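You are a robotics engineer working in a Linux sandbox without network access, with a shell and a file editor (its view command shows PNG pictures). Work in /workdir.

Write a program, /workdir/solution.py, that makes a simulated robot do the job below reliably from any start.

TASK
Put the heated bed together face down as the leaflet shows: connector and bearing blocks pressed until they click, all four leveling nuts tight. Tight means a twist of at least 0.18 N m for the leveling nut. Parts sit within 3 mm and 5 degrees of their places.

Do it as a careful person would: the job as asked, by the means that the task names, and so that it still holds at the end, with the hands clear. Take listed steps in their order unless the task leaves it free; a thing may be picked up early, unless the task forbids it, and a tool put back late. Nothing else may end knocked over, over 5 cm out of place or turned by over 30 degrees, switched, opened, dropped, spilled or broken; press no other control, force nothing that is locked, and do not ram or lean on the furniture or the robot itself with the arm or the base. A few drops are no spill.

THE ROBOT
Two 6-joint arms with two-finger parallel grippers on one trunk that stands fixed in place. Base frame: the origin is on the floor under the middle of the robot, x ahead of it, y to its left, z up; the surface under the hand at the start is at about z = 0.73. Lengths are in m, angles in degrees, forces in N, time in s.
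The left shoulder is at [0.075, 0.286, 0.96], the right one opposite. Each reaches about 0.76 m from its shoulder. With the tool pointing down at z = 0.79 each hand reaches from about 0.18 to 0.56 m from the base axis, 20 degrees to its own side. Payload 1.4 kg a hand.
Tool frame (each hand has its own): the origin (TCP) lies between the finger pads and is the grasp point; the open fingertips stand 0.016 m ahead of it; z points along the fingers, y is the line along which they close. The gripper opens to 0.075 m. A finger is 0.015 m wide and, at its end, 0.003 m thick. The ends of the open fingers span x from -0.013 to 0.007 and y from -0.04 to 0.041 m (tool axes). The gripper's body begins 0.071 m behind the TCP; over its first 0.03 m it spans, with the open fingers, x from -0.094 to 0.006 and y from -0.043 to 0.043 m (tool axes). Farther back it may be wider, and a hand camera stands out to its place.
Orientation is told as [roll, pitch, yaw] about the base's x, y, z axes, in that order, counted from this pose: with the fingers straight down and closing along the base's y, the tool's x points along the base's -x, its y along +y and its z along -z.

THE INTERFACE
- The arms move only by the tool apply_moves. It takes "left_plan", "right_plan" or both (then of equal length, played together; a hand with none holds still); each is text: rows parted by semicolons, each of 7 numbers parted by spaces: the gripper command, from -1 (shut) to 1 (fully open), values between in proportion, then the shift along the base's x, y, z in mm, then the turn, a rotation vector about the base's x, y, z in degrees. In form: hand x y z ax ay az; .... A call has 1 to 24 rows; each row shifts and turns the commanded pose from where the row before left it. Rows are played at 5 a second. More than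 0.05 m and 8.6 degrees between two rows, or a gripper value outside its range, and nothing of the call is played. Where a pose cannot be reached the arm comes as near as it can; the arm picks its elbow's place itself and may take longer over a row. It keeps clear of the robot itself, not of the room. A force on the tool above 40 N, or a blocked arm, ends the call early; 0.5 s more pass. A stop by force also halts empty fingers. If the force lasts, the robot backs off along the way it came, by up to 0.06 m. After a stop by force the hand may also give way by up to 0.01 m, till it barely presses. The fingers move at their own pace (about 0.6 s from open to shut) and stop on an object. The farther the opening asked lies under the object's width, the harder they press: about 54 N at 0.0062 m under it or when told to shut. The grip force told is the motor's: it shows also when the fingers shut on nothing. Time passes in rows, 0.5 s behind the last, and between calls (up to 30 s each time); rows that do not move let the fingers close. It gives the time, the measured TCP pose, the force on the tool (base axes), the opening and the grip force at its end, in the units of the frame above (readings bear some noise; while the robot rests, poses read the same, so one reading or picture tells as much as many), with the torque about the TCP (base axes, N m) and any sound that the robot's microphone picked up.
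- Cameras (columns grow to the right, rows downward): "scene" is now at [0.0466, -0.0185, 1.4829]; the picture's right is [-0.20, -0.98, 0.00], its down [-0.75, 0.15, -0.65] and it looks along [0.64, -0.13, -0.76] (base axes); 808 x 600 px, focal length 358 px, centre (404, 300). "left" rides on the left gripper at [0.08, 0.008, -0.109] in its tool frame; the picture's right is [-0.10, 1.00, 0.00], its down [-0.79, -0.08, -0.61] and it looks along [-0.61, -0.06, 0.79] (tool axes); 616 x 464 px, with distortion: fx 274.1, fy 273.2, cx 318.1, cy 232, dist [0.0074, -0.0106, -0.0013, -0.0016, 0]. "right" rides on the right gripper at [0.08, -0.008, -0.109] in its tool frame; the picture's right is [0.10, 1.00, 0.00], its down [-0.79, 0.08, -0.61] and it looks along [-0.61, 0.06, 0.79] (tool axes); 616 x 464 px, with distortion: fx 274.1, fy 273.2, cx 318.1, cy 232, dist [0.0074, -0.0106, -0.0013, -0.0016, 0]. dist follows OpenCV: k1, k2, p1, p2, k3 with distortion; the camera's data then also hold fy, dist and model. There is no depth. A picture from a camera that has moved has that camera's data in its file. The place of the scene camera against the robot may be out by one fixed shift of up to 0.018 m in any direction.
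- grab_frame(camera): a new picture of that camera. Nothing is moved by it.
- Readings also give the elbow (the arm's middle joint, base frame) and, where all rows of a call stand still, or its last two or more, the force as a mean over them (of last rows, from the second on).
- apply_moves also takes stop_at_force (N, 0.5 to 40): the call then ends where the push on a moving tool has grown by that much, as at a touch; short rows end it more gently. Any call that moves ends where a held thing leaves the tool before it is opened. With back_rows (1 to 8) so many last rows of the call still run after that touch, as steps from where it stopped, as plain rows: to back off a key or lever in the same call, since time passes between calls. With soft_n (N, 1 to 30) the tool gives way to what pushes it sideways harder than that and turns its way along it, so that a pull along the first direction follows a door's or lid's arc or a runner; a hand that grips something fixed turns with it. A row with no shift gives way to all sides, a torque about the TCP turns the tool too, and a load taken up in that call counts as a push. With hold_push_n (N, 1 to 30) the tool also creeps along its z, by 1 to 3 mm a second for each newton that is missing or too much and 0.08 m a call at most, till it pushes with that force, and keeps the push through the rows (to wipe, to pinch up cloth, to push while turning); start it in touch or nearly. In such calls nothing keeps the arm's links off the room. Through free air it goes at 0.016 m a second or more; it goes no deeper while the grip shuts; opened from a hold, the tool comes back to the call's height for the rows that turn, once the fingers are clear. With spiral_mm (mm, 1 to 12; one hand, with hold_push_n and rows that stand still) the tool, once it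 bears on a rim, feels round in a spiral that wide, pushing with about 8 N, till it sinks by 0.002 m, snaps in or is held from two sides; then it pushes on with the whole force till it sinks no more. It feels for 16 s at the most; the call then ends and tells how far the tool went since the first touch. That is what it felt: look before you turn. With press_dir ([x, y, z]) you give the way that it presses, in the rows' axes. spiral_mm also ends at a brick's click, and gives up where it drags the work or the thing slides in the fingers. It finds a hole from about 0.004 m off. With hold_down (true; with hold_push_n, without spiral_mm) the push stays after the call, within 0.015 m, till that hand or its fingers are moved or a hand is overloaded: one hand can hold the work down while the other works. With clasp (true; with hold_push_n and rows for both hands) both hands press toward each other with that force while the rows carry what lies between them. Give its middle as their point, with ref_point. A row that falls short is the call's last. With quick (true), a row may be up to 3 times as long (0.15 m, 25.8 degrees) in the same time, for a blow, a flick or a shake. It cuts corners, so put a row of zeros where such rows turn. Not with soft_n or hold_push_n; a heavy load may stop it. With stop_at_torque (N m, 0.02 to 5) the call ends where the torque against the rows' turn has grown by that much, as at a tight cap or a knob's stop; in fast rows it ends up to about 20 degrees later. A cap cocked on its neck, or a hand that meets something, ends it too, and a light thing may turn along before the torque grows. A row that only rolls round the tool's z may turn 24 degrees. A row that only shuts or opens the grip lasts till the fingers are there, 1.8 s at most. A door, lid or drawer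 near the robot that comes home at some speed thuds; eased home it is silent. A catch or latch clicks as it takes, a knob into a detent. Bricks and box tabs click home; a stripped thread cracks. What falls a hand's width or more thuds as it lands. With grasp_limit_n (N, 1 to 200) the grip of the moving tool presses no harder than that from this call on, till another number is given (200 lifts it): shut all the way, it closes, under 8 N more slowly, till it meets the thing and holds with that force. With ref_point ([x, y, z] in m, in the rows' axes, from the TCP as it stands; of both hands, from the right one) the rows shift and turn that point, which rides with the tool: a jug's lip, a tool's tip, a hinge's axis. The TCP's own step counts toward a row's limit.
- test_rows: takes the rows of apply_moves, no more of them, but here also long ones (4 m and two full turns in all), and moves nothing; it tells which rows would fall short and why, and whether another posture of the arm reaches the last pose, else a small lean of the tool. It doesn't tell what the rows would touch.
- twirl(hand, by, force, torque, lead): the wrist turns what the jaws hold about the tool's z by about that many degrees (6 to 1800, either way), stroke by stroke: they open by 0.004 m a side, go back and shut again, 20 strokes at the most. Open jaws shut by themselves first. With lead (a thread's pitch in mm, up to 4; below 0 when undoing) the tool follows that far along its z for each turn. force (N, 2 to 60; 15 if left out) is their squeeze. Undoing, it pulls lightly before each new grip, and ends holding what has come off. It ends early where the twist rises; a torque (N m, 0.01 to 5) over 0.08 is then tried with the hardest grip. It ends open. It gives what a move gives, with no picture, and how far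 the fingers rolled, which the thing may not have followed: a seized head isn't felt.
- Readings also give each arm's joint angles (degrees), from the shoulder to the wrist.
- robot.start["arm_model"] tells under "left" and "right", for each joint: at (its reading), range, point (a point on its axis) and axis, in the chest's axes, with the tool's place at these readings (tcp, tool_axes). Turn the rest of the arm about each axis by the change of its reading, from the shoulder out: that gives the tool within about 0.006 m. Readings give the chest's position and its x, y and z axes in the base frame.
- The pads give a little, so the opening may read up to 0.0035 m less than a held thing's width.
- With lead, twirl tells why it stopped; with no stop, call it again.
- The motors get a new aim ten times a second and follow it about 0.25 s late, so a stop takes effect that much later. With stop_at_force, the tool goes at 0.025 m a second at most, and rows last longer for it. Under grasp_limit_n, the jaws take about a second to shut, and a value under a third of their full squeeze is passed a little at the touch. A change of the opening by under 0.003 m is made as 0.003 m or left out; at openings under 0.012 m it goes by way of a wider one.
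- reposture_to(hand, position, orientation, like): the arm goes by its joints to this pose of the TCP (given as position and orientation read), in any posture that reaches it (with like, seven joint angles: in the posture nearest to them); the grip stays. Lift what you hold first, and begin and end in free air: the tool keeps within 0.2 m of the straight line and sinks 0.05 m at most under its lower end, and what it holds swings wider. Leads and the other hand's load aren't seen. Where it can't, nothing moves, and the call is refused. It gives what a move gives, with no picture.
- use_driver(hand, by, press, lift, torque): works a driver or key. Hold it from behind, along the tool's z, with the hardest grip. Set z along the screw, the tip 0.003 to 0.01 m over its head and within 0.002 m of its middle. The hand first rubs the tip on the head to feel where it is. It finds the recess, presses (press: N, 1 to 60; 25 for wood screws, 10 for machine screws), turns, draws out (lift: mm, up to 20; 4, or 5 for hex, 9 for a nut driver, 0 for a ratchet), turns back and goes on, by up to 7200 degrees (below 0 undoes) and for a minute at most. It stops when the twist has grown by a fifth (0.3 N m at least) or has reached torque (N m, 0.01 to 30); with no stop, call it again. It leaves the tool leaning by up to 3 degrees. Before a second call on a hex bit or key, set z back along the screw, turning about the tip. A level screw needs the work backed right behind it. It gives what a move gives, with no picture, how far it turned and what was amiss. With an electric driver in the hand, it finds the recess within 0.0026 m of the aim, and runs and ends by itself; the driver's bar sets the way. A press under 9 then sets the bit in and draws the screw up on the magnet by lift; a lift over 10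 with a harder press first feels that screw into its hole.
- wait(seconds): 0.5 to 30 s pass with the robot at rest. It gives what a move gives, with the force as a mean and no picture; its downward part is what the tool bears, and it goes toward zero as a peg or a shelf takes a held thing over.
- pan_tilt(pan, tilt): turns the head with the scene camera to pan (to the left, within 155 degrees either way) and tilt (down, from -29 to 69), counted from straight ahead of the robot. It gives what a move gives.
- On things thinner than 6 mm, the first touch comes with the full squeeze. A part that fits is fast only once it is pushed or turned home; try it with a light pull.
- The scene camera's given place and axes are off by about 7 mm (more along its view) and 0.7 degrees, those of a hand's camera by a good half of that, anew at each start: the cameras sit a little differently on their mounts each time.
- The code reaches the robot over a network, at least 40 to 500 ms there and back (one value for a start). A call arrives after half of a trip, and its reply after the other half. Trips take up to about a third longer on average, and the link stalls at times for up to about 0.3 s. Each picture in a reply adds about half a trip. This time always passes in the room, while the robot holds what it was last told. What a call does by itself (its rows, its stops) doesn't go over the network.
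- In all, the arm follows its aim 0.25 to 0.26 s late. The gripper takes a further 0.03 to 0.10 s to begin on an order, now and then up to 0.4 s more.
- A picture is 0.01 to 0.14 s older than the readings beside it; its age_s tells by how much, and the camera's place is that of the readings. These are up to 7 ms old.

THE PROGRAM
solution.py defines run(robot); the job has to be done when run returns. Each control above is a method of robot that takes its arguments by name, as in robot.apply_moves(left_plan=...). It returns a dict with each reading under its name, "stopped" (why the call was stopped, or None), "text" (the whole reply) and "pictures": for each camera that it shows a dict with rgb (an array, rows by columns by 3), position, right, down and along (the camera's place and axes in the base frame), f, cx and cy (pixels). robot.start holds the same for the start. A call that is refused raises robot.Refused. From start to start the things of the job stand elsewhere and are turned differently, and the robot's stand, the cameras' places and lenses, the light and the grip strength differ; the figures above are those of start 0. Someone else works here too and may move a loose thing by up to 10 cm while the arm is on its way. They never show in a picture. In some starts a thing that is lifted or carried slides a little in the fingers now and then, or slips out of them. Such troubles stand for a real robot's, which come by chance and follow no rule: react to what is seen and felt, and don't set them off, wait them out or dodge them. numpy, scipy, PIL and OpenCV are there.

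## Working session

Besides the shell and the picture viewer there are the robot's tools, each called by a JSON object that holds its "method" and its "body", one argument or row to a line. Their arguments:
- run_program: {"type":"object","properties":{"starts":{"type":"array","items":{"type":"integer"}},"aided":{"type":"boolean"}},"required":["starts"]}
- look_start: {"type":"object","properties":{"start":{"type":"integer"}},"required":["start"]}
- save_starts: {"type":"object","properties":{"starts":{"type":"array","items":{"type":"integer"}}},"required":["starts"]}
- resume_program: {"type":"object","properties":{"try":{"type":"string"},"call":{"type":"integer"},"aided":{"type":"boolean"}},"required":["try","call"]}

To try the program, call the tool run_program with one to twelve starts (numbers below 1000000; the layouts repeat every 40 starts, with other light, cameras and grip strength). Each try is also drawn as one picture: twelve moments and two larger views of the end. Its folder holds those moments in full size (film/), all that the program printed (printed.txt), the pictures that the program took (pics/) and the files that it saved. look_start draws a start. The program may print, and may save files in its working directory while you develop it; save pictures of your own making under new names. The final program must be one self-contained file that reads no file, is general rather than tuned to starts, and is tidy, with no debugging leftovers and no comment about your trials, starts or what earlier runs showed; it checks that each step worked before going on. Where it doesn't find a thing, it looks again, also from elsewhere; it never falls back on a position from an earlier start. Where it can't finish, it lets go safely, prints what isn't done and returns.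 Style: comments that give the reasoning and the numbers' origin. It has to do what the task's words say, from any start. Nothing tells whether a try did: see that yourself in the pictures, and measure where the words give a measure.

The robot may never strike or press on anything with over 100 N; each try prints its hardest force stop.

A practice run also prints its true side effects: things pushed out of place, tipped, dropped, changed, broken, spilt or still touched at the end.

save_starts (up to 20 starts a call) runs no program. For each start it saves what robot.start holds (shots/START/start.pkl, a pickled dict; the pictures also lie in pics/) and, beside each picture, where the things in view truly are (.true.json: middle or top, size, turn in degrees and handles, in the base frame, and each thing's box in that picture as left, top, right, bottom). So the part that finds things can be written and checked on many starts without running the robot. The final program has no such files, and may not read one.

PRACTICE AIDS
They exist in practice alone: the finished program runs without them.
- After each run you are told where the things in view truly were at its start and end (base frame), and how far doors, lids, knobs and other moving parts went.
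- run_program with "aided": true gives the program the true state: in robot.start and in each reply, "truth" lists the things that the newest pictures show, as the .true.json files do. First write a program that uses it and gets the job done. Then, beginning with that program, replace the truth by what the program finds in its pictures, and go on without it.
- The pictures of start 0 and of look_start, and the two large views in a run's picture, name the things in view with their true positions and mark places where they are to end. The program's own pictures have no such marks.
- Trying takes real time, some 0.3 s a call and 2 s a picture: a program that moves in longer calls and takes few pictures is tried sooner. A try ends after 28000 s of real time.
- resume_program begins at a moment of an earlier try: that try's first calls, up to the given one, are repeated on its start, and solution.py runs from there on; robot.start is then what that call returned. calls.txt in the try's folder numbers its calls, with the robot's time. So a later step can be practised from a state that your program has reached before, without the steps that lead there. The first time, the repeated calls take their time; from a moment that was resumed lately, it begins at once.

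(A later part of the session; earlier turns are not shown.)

```bash
cd /workdir; cat src/88_near.py src/90_job.py; cat dev/tools.py dev/full.py; cat res.sh lg.sh build.py
```

```text
# ---------------------------------------------------------------------------
# Bringing the plate near. Its studs have to be within 0.53 m of an arm's base for
# the hand to turn about them; if they are not, it is drawn closer on the board.
# ---------------------------------------------------------------------------

PLATE_CORNERS = np.array([(x, y, 0) for x in (-75, 75) for y in (-75, 75)]) * MM
WORK_POINTS = np.array([(x, y, 0) for x, y in (*STUDS, SOCKET)]) * MM


def awkwardness(T):
    """Grows as the studs get too far from the arms or too close to their stand, and as the plate leaves the
    middle, where either arm can bring parts."""
    points = apply(T, WORK_POINTS)
    far = np.min([np.linalg.norm((points - base)[:, :2], axis=1) for base in ARM_BASE.values()], axis=0)
    return (np.logaddexp(0, (far - 0.515) / 0.008) + np.exp((0.33 - points[:, 0]) / 0.015)).sum() + 6 * abs(T[1, 3])


def swept(cell, goal):
    """The plate's poses on the way to the goal."""
    gap = difference(goal, cell.plate)
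    return [moved(cell.plate, gap * t) for t in np.linspace(0, 1, int(norm(gap[:3]) / 0.03) + 3)[1:]]


def in_the_way(cell, goal):
    """The loose parts that the plate comes within 15 mm of; it swings a little as it is drawn."""
    places = [inverse(T) for T in swept(cell, goal)]
    outlines = [(part, apply(part.pose, part.kind.shape.corners)) for part in cell.loose]
    return [part for part, corners in outlines
            if any(np.abs(apply(T, corners)[:, :2]).max(1).min() < 90 * MM for T in places)]


def better_place(cell, stuck):
    """The best pose for the plate on the board, or None if it is not worth moving. stuck: parts that stay."""
    options, now = [], awkwardness(cell.plate)
    for turn, x, y in itertools.product(rad(np.arange(-45, 46, 7.5)), np.arange(-28, 29, 2), np.arange(-8, 9)):
        T = pose(rot_z(turn) @ cell.plate[:3, :3], np.r_[apply(cell.board, (0.01 * x, 0.01 * y, 0))[:2], PLATE_Z])
        if (np.abs(apply(inverse(cell.board) @ T, PLATE_CORNERS)[:, :2]) < BOARD_HALF + 8 * MM).all():
            options.append((awkwardness(T) + 1 + 4 * norm(T[:3, 3] - cell.plate[:3, 3]) + abs(turn), T))
    best = (now, None)
    for cost, T in sorted(options, key=lambda option: option[0]):
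        if cost < best[0]:
            parts = in_the_way(cell, T)
            if not any(part.kind is CARRIAGE or part in stuck for part in parts):
                best = min(best, (cost + 0.7 * len(parts), T), key=lambda b: b[0])
    P('better place', now, best[0], cell.plate[:3, 3] * 1e3, None if best[1] is None else mmdeg(difference(best[1], cell.plate)))  #D
    return best[1]


def drag_plate(cell, goal):
    """Takes the plate by a stud and draws it towards the goal, as far as one grip reaches. A stud in front is
    best, as the plate trails behind it; and its weight is borne best with the fingers closing towards its middle."""
    start, terrain, best = cell.plate, Terrain(cell.things()), (np.inf,)
    gap, axes = difference(goal, start), [tool_axes(*a) for a in itertools.product(rad(range(0, 360, 15)), rad(range(0, 40, 8)))]
    for stud in np.array([(x, y, 19) for x, y in STUDS]) * MM:
        grips = np.array([pose(R, stud - 6 * MM * R[:, 2]) for R in axes])
        outward = unit(stud * (1, 1, 0))
        costs = 1.5 * np.abs(grips[:, :3, 0] @ outward) - 1.5 * unit(gap[:3]) @ start[:3, :3] @ outward
        costs = np.where(terrain.room(start @ grips, 35 * MM) > 4 * MM, costs, np.inf)
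        for arm, share in itertools.product(cell.arms.values(), (1, 0.7, 0.4)):
            postures = [posture_costs(arm, moved(start, gap * share * t) @ grips) for t in (0, 0.5, 1)]
            total = costs + 0.5 * np.max(postures, axis=0) + 8 * (1 - share)
            best = min(best, (total.min(), arm, grips[total.argmin()], share), key=lambda b: b[0])
    if not np.isfinite(best[0]):
        raise Trouble("no hand reaches a stud of the bed plate")
    _, arm, grip, share = best
    P('drag', best[0], arm.side, share, grip[:3, 3] * 1e3, deg(angle_between(grip[:3, 2], -UP)))  #D
    cell.use(arm).set_opening(35 * MM, LIGHT)
    hover_over(arm, terrain, start @ grip, 35 * MM, 30 * MM)
    if cell.look(arm, at_plate=True).on_plate is None:
        raise Trouble("the bed plate is no longer where it was")
    start = cell.plate
    descend(arm, start @ grip, terrain.room([start @ grip], 35 * MM)[0])
    arm.set_opening(0)
    arm.set_opening(0, HARDEST)
    if arm.opening > 2 * MM:
        gap = gap * share + np.r_[9 * MM * unit(gap[:3]), 0, 0, 0]  # by so much the arm yields to the plate's drag
        n = int(max(norm(gap[:3]) / (5 * MM), abs(gap[5]) / rad(2))) + 2
        way = [shifted(moved(start, gap * t), 3 * MM * (t < 1) * UP) @ grip for t in eased(n)]
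        arm.glide([arm.reach(T) for T in way])
        T = arm.tool() @ inverse(grip)
        cell.gauge.plate = pose(rot_z(heading(T)), (*T[:2, 3], PLATE_Z))
    P('  dragged', arm.opening * 1e3, arm.reading('force'), mmdeg(difference(cell.plate, goal)))  #D
    arm.set_opening(35 * MM)
    rise(arm, 35 * MM)
    cell.gauge.loosen(8 * MM, rad(6))
    cell.check_plate()


def bring_near(cell):
    stuck = []
    for _ in range(12):
        goal = better_place(cell, stuck)
        if goal is None:
            return
        parts = in_the_way(cell, goal)
        if not parts:
            drag_plate(cell, goal)
        for part in parts:
            try:
                carry = next_carry(cell, part, reserved=[(PLATE, T) for T in swept(cell, goal)])
            except Trouble:
                stuck.append(part)
                break
            P('===== aside', part.kind.name, carry.cost, carry.arm.side, carry.goal[:3, 3] * 1e3)  #D
            set_down(take(cell, part, carry), carry.goal)


# ---------------------------------------------------------------------------
# The job, in the leaflet's order.
# ---------------------------------------------------------------------------

class Step:
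    """One part and its seat on the plate (mm). lowest: how far below or above that the hand has to have room."""

    def __init__(self, kind, place, fit, lowest=0):
        self.kind, self.seat, self.fit, self.lowest = kind, pose(p=np.array(place) * MM), fit, lowest * MM

    def part(self, cell):
        return next((p for p in cell.mounted if p.kind is self.kind and norm(p.pose[:3, 3] - self.seat[:3, 3]) < MM), None)

    def done(self, cell):
        return self.part(cell) is not None and (self.kind is not NUT or self.part(cell).tight)


STEPS = [Step(RELIEF, (*STUDS[0], 0), fit_relief),
         Step(CONNECTOR, (*SOCKET, 0), fit_connector, -2),
         Step(SHORT_SPACER, (*STUDS[0], 5), fit_spacer),
         *(Step(TALL_SPACER, (*stud, 0), fit_spacer) for stud in STUDS[1:]),
         Step(CARRIAGE, (0, 0, 18), fit_carriage),
         *(Step(BLOCK, (x, 0, 22), fit_block, -2) for x in (-22, 22)),
         *(Step(NUT, (*stud, 22), fit_nut, 3) for stud in STUDS)]
SNAPPING = (CONNECTOR, BLOCK)


def choose_carry(cell, step):
    """Of the loose parts of this kind the nearest that can go straight to the seat, else the cheapest."""
    seat, options = cell.plate @ step.seat, []
    goals = twins(step.kind, shifted(seat, step.lowest * UP))
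    parts = sorted((p for p in cell.loose if p.kind is step.kind), key=lambda p: norm(p.centre - seat[:3, 3]))
    for part in parts:
        with contextlib.suppress(Trouble):
            options.append((part, next_carry(cell, part, goals)))
            if options[-1][1].final:
                return options[-1]
    if options:
        return min(options, key=lambda option: option[1].cost)
    if not parts:
        raise Trouble(f"no {step.kind.name} is to be found")
    # A neighbour may be in the fingers' way.
    for other in sorted(cell.loose, key=lambda p: norm(p.centre - parts[0].centre))[1:3]:
        with contextlib.suppress(Trouble):
            around = [(PLATE, pose(p=parts[0].centre))]
            return other, next_carry(cell, other, reserved=around)
    raise Trouble(f"no grip brings the {step.kind.name} to its place")


def mount(cell, step):
    for _ in range(6):
        part, carry = choose_carry(cell, step)
        P('=====', carry.arm.reply['time'], part.kind.name, 'final' * carry.final, 'cost', carry.cost, carry.arm.side, 'from', part.centre * 1e3, deg(angle_between(part.pose[:3, 2], UP)), 'to', carry.goal[:3, 3] * 1e3, deg(angle_between(carry.goal[:3, 2], UP)), 'tilts', *[deg(angle_between((T @ carry.tool)[:3, 2], -UP)) for T in (carry.start, carry.goal)], carry.tool[:3, 3] * 1e3, carry.width * 1e3, deg(carry.arm.joints(carry.goal @ carry.tool)).round())  #D
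        planned_on = cell.plate
        hold = take(cell, part, carry)
        if carry.final:
            seat = shifted(inverse(planned_on) @ carry.goal, -step.lowest * UP)
            return put_on(hold, seat, step.fit)
        set_down(hold, carry.goal)
    raise Trouble(f"the {step.kind.name} cannot be got into a grip that suits its place")


def do(cell, step):
    part = step.part(cell)
    if part is None:
        part = mount(cell, step)
        if step.kind is NUT:
            part.raised = THREAD_LENGTH
        elif not in_place(cell, part, [cell.look(cell.working, at_plate=True)]) and step.kind not in SNAPPING:
            cell.mounted.remove(part)
            raise Trouble(f"the {step.kind.name} did not stay in its place")
    if step.kind is NUT:
        screw_down(cell, part)


def free_hand(cell):
    """Gets the working hand clear. What it holds goes back to where it was taken from."""
    arm, hold = cell.working, cell.hold
    if arm is None:
        return
    if hold and grips_it(arm, hold.carry.width):
        rise(arm, 40 * MM)
        set_down(hold, hold.carry.start)
    cell.hold = None
    if arm.grip < -0.9:
        arm.set_opening(arm.opening + 12 * MM)
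    rise(arm, 40 * MM)


def take_stock(cell):
    """After a mishap nothing is taken for granted: plate, mounted parts and loose parts are all looked at."""
    free_hand(cell)
    cell.check_plate()
    covered = any(part.kind is CARRIAGE for part in cell.mounted)
    for part in list(cell.mounted):
        held_fast = part.kind in SNAPPING or (part.kind is NUT and part.raised < THREAD_LENGTH / 2)
        if not held_fast and (not covered or part.kind in (CARRIAGE, NUT)):
            if not in_place(cell, Part(part.kind, shifted(part.pose, part.raised * UP))):
                cell.mounted.remove(part)
    survey(cell)


def assemble(cell):
    """Does whichever step comes first of those not done. A step may fail six times before the job is given up."""
    failures, fresh = collections.Counter(), False
    while True:
        step = next((step for step in STEPS if not step.done(cell)), None)
        try:
            if cell.board is None:
                cell.calibrate()
                survey(cell)
            elif not fresh:
                take_stock(cell)
            fresh = True
            if not cell.mounted:
                bring_near(cell)
            step = next((step for step in STEPS if not step.done(cell)), None)
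            if step is None:
                return
            checkpoint(cell, f'{STEPS.index(step):02d}')  #D
            do(cell, step)
        except (Trouble, cell.robot.Refused) as trouble:
            P('TROUBLE', trouble, cell.working and cell.working.reply['time'], where(trouble))  #D
            failures[step] += 1
            if failures[step] > 6:
                raise Trouble(str(trouble)) from trouble
            if cell.working:
                cell.mishaps.append((cell.working, cell.working.tool()))
            fresh = False


def run(robot):
    cell = Cell(robot)
    try:
        assemble(cell)
    except Trouble as trouble:
        print(f"Stopped, because {trouble}.")
        with contextlib.suppress(Trouble, robot.Refused):
            free_hand(cell)
    for arm in cell.arms.values():
        with contextlib.suppress(Trouble, robot.Refused):
            park(arm)
    left = collections.Counter(step.kind.name for step in STEPS if not step.done(cell))
    print("Not done: " + ", ".join(f"{n} x {name}" for name, n in left.items()) if left else "The heated bed is together.")
# ---- development helpers (not part of the final program)
import pickle,time,os,sys,traceback
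np.set_printoptions(precision=1,suppress=True,linewidth=250)
KEY={RELIEF:'relief',CONNECTOR:'connector',SHORT_SPACER:'short',TALL_SPACER:'tall',CARRIAGE:'carriage',BLOCK:'block',NUT:'nut'}
LOG={}; ROBOT=[None]; TRUE={}
def P(*a,file='log'):
    if file not in LOG: LOG[file]=open(file+'.txt','a')
    print(*[round(float(x),2) if isinstance(x,(float,np.floating)) else x for x in a],file=LOG[file],flush=True)
def mmdeg(d): return np.r_[d[:3]*1e3,deg(d[3:])]
def where(e): return ' '.join(f.name for f in traceback.extract_tb(e.__traceback__))
def crop(v,p,size=.08,out=130):
    w=max(int(size/v.pixel_size(p)),8); c=v.project(p)
    return cv2.resize(cv2.getRectSubPix(v.rgb,(w,w),tuple(np.clip(c,0,[615,463]))),(out,out),interpolation=cv2.INTER_CUBIC).clip(0,255)[...,::-1].astype(np.uint8).copy(),c,out/w
NSHOT=[0]
def shot(v,kind,T,name,size=None,out=260):
    im,c,s=crop(v,apply(T,kind.shape.centre),size or max(.06,kind.shape.radius*2.6),out)
    for u in (Sight(v,kind).edges(T)[1]-c)*s+(out-1)/2: cv2.circle(im,tuple((u*16).round().astype(int)),8,(0,255,255),-1,cv2.LINE_AA,4)
    n=getattr(v,'call',0); NSHOT[0]+=1
    pickle.dump((n,name,kind.name,T,v.pose,getattr(v,'tool',None),getattr(v,'opening',None),getattr(getattr(v,'arm',None),'side',None)),open('looks.pkl','ab'))
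    cv2.putText(im,f'{n} {name}',(2,12),0,.45,(255,255,255)); os.makedirs('s',exist_ok=True); cv2.imwrite(f's/{n:04d}_{NSHOT[0]%100:02d}.jpg',im)
def truth_gap(cell,part):
    r=ROBOT[0]; tag=f'#{r.calls}' if r else ''
    tr=[t for t in (r.truth if r else []) if 'size' in t]
    for t in tr:
        if t['name']=='heated bed plate': TRUE['W']=pose(rot_z(rad(t['yaw'])),(*t['centre'][:2],PLATE_Z))
    tr=[t for t in tr if KEY[part.kind] in t['name']]
    if not tr or 'W' not in TRUE: return tag
    T=TRUE['W']@inverse(cell.plate)@part.pose; c=apply(T,part.kind.shape.centre); t=min(tr,key=lambda t:norm(c-t['centre']))
    per=deg(part.kind.period) or 1
    return f"{tag} TRUE-mine {(t['centre']-c)*1e3} tilt {t['tilt']} yaw {(t['yaw']-deg(heading(T))+per/2)%per-per/2:.0f}"
class Counted:
    def __init__(s,robot): s._r=robot; s.calls=0; s.start=s.start0=robot.start; s.Refused=robot.Refused; s.last=None; s.truth=[]; s.time=0
    def __getattr__(s,n):
        f=getattr(s._r,n)
        def g(**k):
            s.calls+=1; r=s.last=f(**k); s.time=r.get('time',s.time)
            if r.get('pictures') and 'truth' in r: s.truth=r['truth']
            t=[l for l in r['text'].split('\n') if not l.startswith(('left','right','time','chest','head','stops so'))]
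            if (t or r['stopped']) and n!='grab_frame': P('TEXT',f'#{s.calls}',r.get('time'),n,t)
            return r
        return g
def named(): return {**{k.name:k for k in KINDS},**{'shape '+k.name:k.shape for k in KINDS},'rails':RAILS}
class Pk(pickle.Pickler):
    def persistent_id(s,o):
        if isinstance(o,Counted): return 'robot'
        if isinstance(o,(Kind,Shape)): return next((n for n,k in named().items() if k is o),None)
        if isinstance(o,type) and globals().get(o.__name__) is o: return 'class '+o.__name__
    def reducer_override(s,o):
        if globals().get(type(o).__name__) is type(o) and not isinstance(o,type):
            import copyreg; return copyreg._reconstructor,(type(o),object,None),o.__dict__
        return NotImplemented
def save(robot,obj,name):
    with open(f'{name}.pkl','wb') as f: Pk(f).dump((robot.calls,robot.start0,obj))
    P('SAVED',name,'call',robot.calls,'cpu',time.process_time())
def checkpoint(cell,name): save(cell.robot,cell,f'c{name}_{cell.robot.calls}')
def restore(robot,path):
    class U(pickle.Unpickler):
        def persistent_load(s,i):
            if i=='robot': return robot
            if i.startswith('class '): return globals()[i[6:]]
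            return named()[i]
    n,st,obj=U(open(path,'rb')).load()
    if robot is not None: robot.calls=n; robot.start=robot.start0=st
    return obj
def sighted(h,d):
    s=unit((h.pose[:3,3]-h.arm.camera()[:3,3])*(1,1,0)); A=np.array([s,np.cross(UP,s),UP]); return mmdeg(np.r_[A@d[:3],A@d[3:]])
def counted(robot):
    snap=Cell.snap
    def s2(c,arm):
        v=snap(c,arm); v.call=c.robot.calls; return v
    Cell.snap=s2; ROBOT[0]=Counted(robot); return ROBOT[0]
_run=run
class Enough(BaseException): pass
_checkpoint=checkpoint
SEEN=[0]
def checkpoint(cell,name):
    _checkpoint(cell,name); SEEN[0]+=1
    if int(name)>=globals().get('UNTIL',99) or cell.robot.time>globals().get('LIMIT',5000): raise Enough
def run(robot):
    try: _run(counted(robot))
    except Enough: print('enough')
    P('END',ROBOT[0].calls,ROBOT[0].time,'cpu',time.process_time())
#!/bin/bash
# res.sh 025_start8/c01_201.pkl UNTIL LIMIT
echo "FROM='$1'; UNTIL=${2:-99}; LIMIT=${3:-5000}" > /workdir/dev/opt.py; cd /workdir; python3 build.py tools full res opt
#!/bin/bash
grep -v "^   look\|^spots\|^examine\|^  take\|^  shut" /workdir/runs/$1/log.txt | cut -c1-${2:-200}
"""build.py final -> solution.py without lines marked #D;  build.py a b -> with them and dev/a.py, dev/b.py appended."""
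import sys,glob,re
s=''.join(open(f).read() for f in sorted(glob.glob('/workdir/src/*.py')))
clean=''.join(l for l in s.splitlines(True) if not l.rstrip().endswith('#D'))
open('/workdir/dev/lib.py','w').write(clean)
if sys.argv[1:]==['final']: s=clean
else:
    for d in sys.argv[1:]: s+='\n\n'+open(f'/workdir/dev/{d}.py').read()
compile(s,'solution.py','exec'); compile(clean,'clean','exec'); open('/workdir/solution.py','w').write(s); print('built',len(s.splitlines()),'lines; long:',[i+1 for i,l in enumerate(clean.splitlines()) if len(l)>120])
```

```bash
cd /workdir; cat tmp/plan.py; cat tmp/ed.py; cat dev/res.py; cat tmp/rl.py; cut -c1-150 runs/026_start8/gauge.txt | head -70
```

```text
import sys,time,json,glob,pickle; sys.path.insert(0,'/workdir/dev')
from lib import *
import lib
np.set_printoptions(precision=0,suppress=True,linewidth=200)
KEY={RELIEF:'relief',CONNECTOR:'connector',SHORT_SPACER:'short',TALL_SPACER:'tall',CARRIAGE:'carriage',BLOCK:'block',NUT:'nut'}
class R: pass
def layout(n):
    r=R(); r.start=pickle.load(open(f'/workdir/shots/{n}/start.pkl','rb')); c=Cell(r); seen={}
    for f in glob.glob(f'/workdir/shots/{n}/pics/*.true.json'):
        d=json.load(open(f)); d=d if isinstance(d,list) else d.get('things',d)
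        for t in d:
            if 'size' in t: seen[t['name'],tuple(t['centre'])]=t
    tr=list(seen.values()); g=lambda s:[t for t in tr if s in t['name']][0]
    t=g('bed plate'); c.gauge=Gauge(c.arms,pose(rot_z(rad(t['yaw'])),(*t['centre'][:2],PLATE_Z)))
    t=g('work board'); T=pose(rot_z(rad(t['yaw'])),(*t['centre'][:2],BOARD_Z)); c.board=T if T[0,1]>0 else T@pose(rot_z(np.pi))
    for t in tr:
        for k in KINDS:
            if KEY[k] in t['name']:
                p=np.array(t['centre']); Rm=rot_z(rad(t['yaw'])); tilt=t['tilt']
                if tilt>60:
                    Rm=Rm@rot_x(np.pi/2)
                    if tilt>170: Rm=Rm@rot_x(np.pi/2)
                elif tilt>2: Rm=rot(np.cross(UP,board_edge(c.board,p)[1])*rad(tilt))@Rm
                T=pose(Rm,p-Rm@k.shape.centre); c.loose.append(Part(k,T))
                if k is CARRIAGE: c.fixtures.append((RAILS,T))
    return c
def tl(T,k): return round(deg(angle_between((T@k.tool)[:3,2],-UP)))
if __name__=='__main__':
  for n in map(int,sys.argv[1:]):
    c=layout(n); t0=time.process_time(); out=[]; stuck=[]
    for _ in range(8):
        goal=better_place(c,stuck)
        if goal is None: break
        parts=in_the_way(c,goal)
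        if not parts:
            out.append(f'MOVE {c.plate[:2,3]*1e3}->{goal[:2,3]*1e3} {deg(difference(goal,c.plate)[5]):.0f}deg aw {awkwardness(c.plate):.1f}->{awkwardness(goal):.1f}'); c.gauge.plate=goal
        for p in parts:
            try: k=next_carry(c,p,reserved=[(PLATE,T) for T in swept(c,goal)]); p.pose=k.goal; out.append(f'aside:{KEY[p.kind]}:{k.cost:.1f}')
            except Trouble: stuck.append(p); out.append(f'STUCK:{KEY[p.kind]}'); break
    out.append(f'aw {awkwardness(c.plate):.1f} |')
    for step in STEPS:
        s=[]
        try:
            for _ in range(6):
                p,k=choose_carry(c,step); s.append(f"{k.arm.side[0]}{k.cost:.1f}"+('' if p.kind is step.kind else '!'))
                if k.final:
                    c.loose.remove(p); s.append(f't{tl(k.goal,k)}'); break
                p.pose=laid_flat(p.kind,k.goal)
                if p.pose is None:
                    rest=max(p.kind.rests,key=lambda r:(k.goal[:3,:3]@r[2])[2]); p.pose=turned(k.goal,turn_onto(k.goal[:3,:3]@rest[2],UP),apply(k.goal,p.kind.shape.centre))
                p.pose=shifted(p.pose,(ground(c.board,p.centre)-lowest(p.kind,p.pose))*UP)
            else: s.append('LOOP')
        except Trouble as e: s.append('NONE' if 'found' in str(e) else 'FAIL')
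        m=Part(step.kind,step.seat); c.mounted.append(m)
        if step.kind is NUT:
            try: sp=Spanner(c,m); s.append(f'[{sp.arm.side[0]}{deg(sp.tilt):.0f}/{deg(sp.first-sp.last):.0f}]')
            except Trouble: s.append('[NOTURN]')
        out.append(KEY[step.kind][:4]+':'+'>'.join(s))
    print(n,' '.join(out),f'{time.process_time()-t0:.0f}s',flush=True)
def sub(f,a,b,n=1):
    f='/workdir/'+f; s=open(f).read(); assert s.count(a)>=1,(f,a); assert n==0 or s.count(a)==n,(f,a,s.count(a)); open(f,'w').write(s.replace(a,b))
def cut(f,a,b,new):
    f='/workdir/'+f; s=open(f).read(); assert s.count(a)==1,(f,a,s.count(a)); i=s.index(a); j=s.index(b,i+1) if b else len(s); open(f,'w').write(s[:i]+new+s[j:])
def run(robot):
    global take_stock, Cell
    r=counted(robot); cell=restore(r,'/workdir/runs/'+FROM); real=take_stock; C=Cell
    def first(c):
        global take_stock; take_stock=real
    take_stock=first
    try:
        try: assemble(cell)
        except Trouble as t: print('stopped',t)
        for arm in cell.arms.values(): park(arm)
    except Enough: print('enough')
    P('END',r.calls,r.time,'cpu',time.process_time())
"""loading of runs: views with poses"""
import sys,glob,json,pickle,os
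sys.path.insert(0,'/workdir/dev')
src=''.join(open(f).read() for f in sorted(glob.glob('/workdir/src/*.py')))
exec(''.join(l for l in src.splitlines(True) if not l.rstrip().endswith('#D'))); exec(open('/workdir/dev/tools.py').read())
def P(*a,file='log'):
    if file=='log': print(*[round(float(x),2) if isinstance(x,(float,np.floating)) else x for x in a])
def pic_files(run):
    calls=[int(l.split()[0]) for l in open(f'/workdir/runs/{run}/calls.txt') if 'grab_frame' in l]
    fs=sorted(glob.glob(f'/workdir/runs/{run}/pics/*.png'),key=lambda f:int(os.path.basename(f).split('_')[0])); fs=[f for f in fs if not os.path.basename(f).startswith('000')]
    return dict(zip(calls[-len(fs):],fs))
def read_view(f):
    p=json.load(open(f[:-4]+'.json')); p['rgb']=cv2.imread(f)[...,::-1].copy(); return View(p)
def looks(run,lo=0,hi=99999):
    fs=pic_files(run); f=open(f'/workdir/runs/{run}/looks.pkl','rb')
    while True:
        try: n,name,kind,T,vp,tool,op,side=pickle.load(f)
        except EOFError: return
        if lo<=n<=hi and n in fs:
            v=read_view(fs[n]); v.pose,v.tool,v.opening,v.call,v.name,v.kind,v.T=vp,tool,op,n,name,named()[kind],T
            for s in (1,-1): v.cover(apply(tool,finger(op,s)*MM),3)
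            yield v
left 378.3  False 133 133 133 blur 0.58 chi 3.98 [ 0.4  0.9 -0.1 -0.1 -0.1  0. ]
left 409.4  False 53 45 55 blur 1.44 chi 8.82 [-0.3  0.3  0.9 -0.1 -0.1 -0. ]
right 426.2  False 60 60 60 blur 0.57 chi 0.9 [ 0.1  0.4  0.  -0.   0.   0. ]
right 431.0  False 108 107 107 blur 0.7 chi 19.44 [ 1.4 -0.3 -0.4 -0.   0.1 -0.1]
left 442.7  False 59 6 59 blur 0.96 chi 6.39 [ 0.5  0.5 -0.1 -0.   0.1  0.1]
left 450.2  False 61 61 61 blur 1.04 chi 8.93 [-0.6  0.5 -0.1 -0.   0.   0.1]
left 454.2  False 60 61 61 blur 0.99 chi 10.88 [-0.7  0.3 -0.  -0.   0.   0.1]
left 462.2  False 81 81 81 blur 0.82 chi 4.64 [ 0.5 -0.  -0.1  0.   0.1  0.1]
left 471.0  False 83 60 83 blur 0.97 chi 16.68 [-0.7 -0.1  0.1 -0.  -0.2 -0.1]
left 474.7  False 84 63 84 blur 1.02 chi 15.01 [-0.6 -0.2  0.2  0.  -0.2 -0.1]
left 476.3 S False 84 85 85 blur 6.9 chi 24.0 [ 0.3  3.2  7.1  0.1 -0.1  0.2]
left 480.3 S False 89 89 89 blur 6.95 chi 20.72 [1.6 2.5 6.6 0.3 0.1 0.3]
left 484.1 S False 87 90 90 blur 6.92 chi 16.86 [2.9 0.9 5.2 0.7 0.2 0.6]
left 487.9 S False 87 90 90 blur 7.01 chi 18.14 [3.5 0.6 5.5 0.7 0.3 0.6]
left 487.9 S False 87 90 90 blur 7.13 chi 17.56 [3.5 0.7 5.5 0.7 0.2 0.7]
left 490.4  False 88 79 88 blur 2.96 chi 7.55 [-0.2 -0.9 -2.2  0.  -0.1  0.1]
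left 499.1  False 84 75 84 blur 1.18 chi 46.28 [ 1.8 -0.2  0.5  0.1  0.3  0. ]
left 500.5  False 84 76 84 blur 1.04 chi 5.59 [ 0.2 -0.2  0.2  0.1  0.1 -0. ]
left 502.1 S False 85 88 88 blur 6.82 chi 44.33 [1.  4.3 9.6 0.1 0.1 0. ]
left 505.9 S False 84 88 88 blur 6.79 chi 27.4 [-1.5  3.3  7.4  0.3 -0.3  0.1]
left 509.7 S False 84 76 85 blur 6.37 chi 2.52 [-1.9 -0.6 -1.3  0.1 -0.5 -0.4]
left 513.6 S False 85 72 84 blur 6.49 chi 2.15 [-0.7  0.2  2.   0.2 -0.2  0.2]
left 513.6 S False 85 73 84 blur 6.61 chi 1.69 [-0.6 -1.5 -1.1  0.2 -0.4 -0. ]
left 516.4  False 85 75 87 blur 2.71 chi 10.19 [-2.   0.5 -0.4 -0.  -0.2  0.1]
left 522.5  False 81 71 81 blur 1.05 chi 27.64 [-1.1 -0.7 -1.   0.1 -0.1 -0. ]
left 523.9  False 81 73 81 blur 0.9 chi 12.32 [ 0.8  0.1  0.2 -0.   0.1  0. ]
left 525.7 S False 80 83 83 blur 6.0 chi 42.49 [ 1.3  7.2  7.5 -0.   0.1 -0. ]
left 529.7 S False 81 84 84 blur 6.2 chi 51.13 [ 2.4  8.   8.5 -0.2  0.2 -0.1]
left 533.6 S False 81 86 86 blur 6.33 chi 54.32 [ 2.7  8.3  9.2 -0.2  0.3 -0.1]
left 537.4 S False 82 86 86 blur 6.48 chi 49.86 [ 2.9  7.4  9.5 -0.1  0.4 -0.1]
left 537.4 S False 82 86 86 blur 6.58 chi 47.72 [ 2.8  7.4  9.6 -0.1  0.4 -0.1]
left 540.0  False 83 77 83 blur 2.64 chi 5.28 [ 1.   1.2  0.7 -0.   0.2 -0.2]
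left 545.6  False 85 78 85 blur 1.18 chi 54.97 [ 2.  -0.   0.4  0.   0.2  0.1]
left 547.0  False 84 77 83 blur 1.05 chi 8.54 [ 0.4 -0.2 -0.1  0.1  0.1 -0. ]
left 548.6 S False 85 87 87 blur 6.88 chi 42.73 [ 1.5  4.2  9.4  0.2  0.1 -0. ]
left 552.6 S False 87 89 89 blur 6.89 chi 33.64 [2.4 3.  8.5 0.3 0.1 0.3]
left 556.4 S False 87 90 90 blur 6.84 chi 25.06 [2.9 1.9 6.9 0.7 0.2 0.6]
left 560.1 S False 93 93 93 blur 6.64 chi 25.28 [1.9 2.6 7.7 0.4 0.2 0.4]
left 560.1 S False 93 93 93 blur 6.75 chi 24.33 [1.6 2.6 7.8 0.4 0.1 0.4]
left 562.9  False 90 80 89 blur 2.73 chi 4.34 [-0.9 -0.  -0.8  0.  -0.1  0. ]
left 569.9  False 83 43 83 blur 1.17 chi 39.51 [ 1.7  0.2  0.1 -0.   0.2  0.1]
left 572.4  False 83 76 84 blur 1.06 chi 26.78 [ 1.   0.   0.7 -0.   0.2  0. ]
left 574.0 S False 85 77 85 blur 6.8 chi 0.32 [ 0.6 -0.2  0.6  0.   0.1 -0.1]
left 578.0 S False 84 88 88 blur 6.77 chi 29.06 [-1.6  3.6  7.7  0.3 -0.3  0. ]
left 581.8 S False 85 73 84 blur 6.42 chi 3.04 [-2.3 -0.8 -1.1  0.2 -0.4  0.1]
left 585.6 S False 83 74 84 blur 6.53 chi 1.8 [-1.1 -1.5 -1.   0.2 -0.4 -0.1]
left 585.6 S False 83 75 80 blur 6.64 chi 1.95 [-1.1 -1.5 -0.8  0.2 -0.3  0.3]
left 588.4  False 85 77 85 blur 2.75 chi 7.91 [-1.2  0.6 -0.3 -0.  -0.2  0.1]
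left 596.0  False 81 73 80 blur 1.0 chi 7.89 [-0.  -0.6  0.1 -0.   0.1 -0. ]
left 597.8 S False 81 78 82 blur 6.05 chi 40.17 [ 0.8  7.1  7.2  0.  -0.1 -0.1]
left 601.6 S False 81 85 85 blur 6.21 chi 46.01 [ 1.7  7.6  8.2 -0.1  0.2  0. ]
left 605.4 S False 80 84 84 blur 6.33 chi 50.13 [ 2.4  8.   8.9 -0.2  0.3  0. ]
left 609.2 S False 81 86 86 blur 6.45 chi 46.75 [ 2.7  7.3  9.2 -0.1  0.4  0.1]
left 609.2 S False 81 86 86 blur 6.55 chi 44.71 [ 2.6  7.4  9.2 -0.1  0.3  0.1]
left 617.0  False 60 52 61 blur 2.43 chi 2.6 [-1.1  0.5  0.7 -0.  -0.2  0.1]
right 637.2  False 59 47 58 blur 0.67 chi 3.64 [-0.5  0.7  0.1 -0.1 -0.   0. ]
right 641.9  False 106 63 106 blur 0.77 chi 15.07 [ 0.6 -0.8 -0.8  0.   0.3 -0.2]
left 652.3  False 146 154 154 blur 4.47 chi 14.78 [ 7.7  5.8  6.1 -0.   0.1 -0.1]
left 656.7  False 159 158 159 blur 0.69 chi 9.33 [-0.7  0.1 -0.8  0.  -0.1 -0.1]
left 659.1  False 135 133 134 blur 0.55 chi 13.42 [ 0.3  0.4  0.9 -0.   0.1  0.1]
left 662.0  False 158 157 157 blur 0.5 chi 21.33 [-0.   1.1  1.1 -0.1 -0.1  0.1]
left 668.4  False 143 143 143 blur 0.5 chi 3.79 [ 0.8 -0.   0.5 -0.   0.1  0.1]
right 675.4  False 130 129 130 blur 0.51 chi 1.99 [ 0.1 -0.5 -0.1  0.1  0.  -0.1]
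right 677.8  False 110 111 111 blur 0.55 chi 9.89 [ 0.2 -1.4 -0.5  0.1  0.1 -0.1]
right 680.5  False 93 93 93 blur 0.56 chi 2.11 [ 0.2  0.3 -0.2  0.1 -0.   0.1]
```

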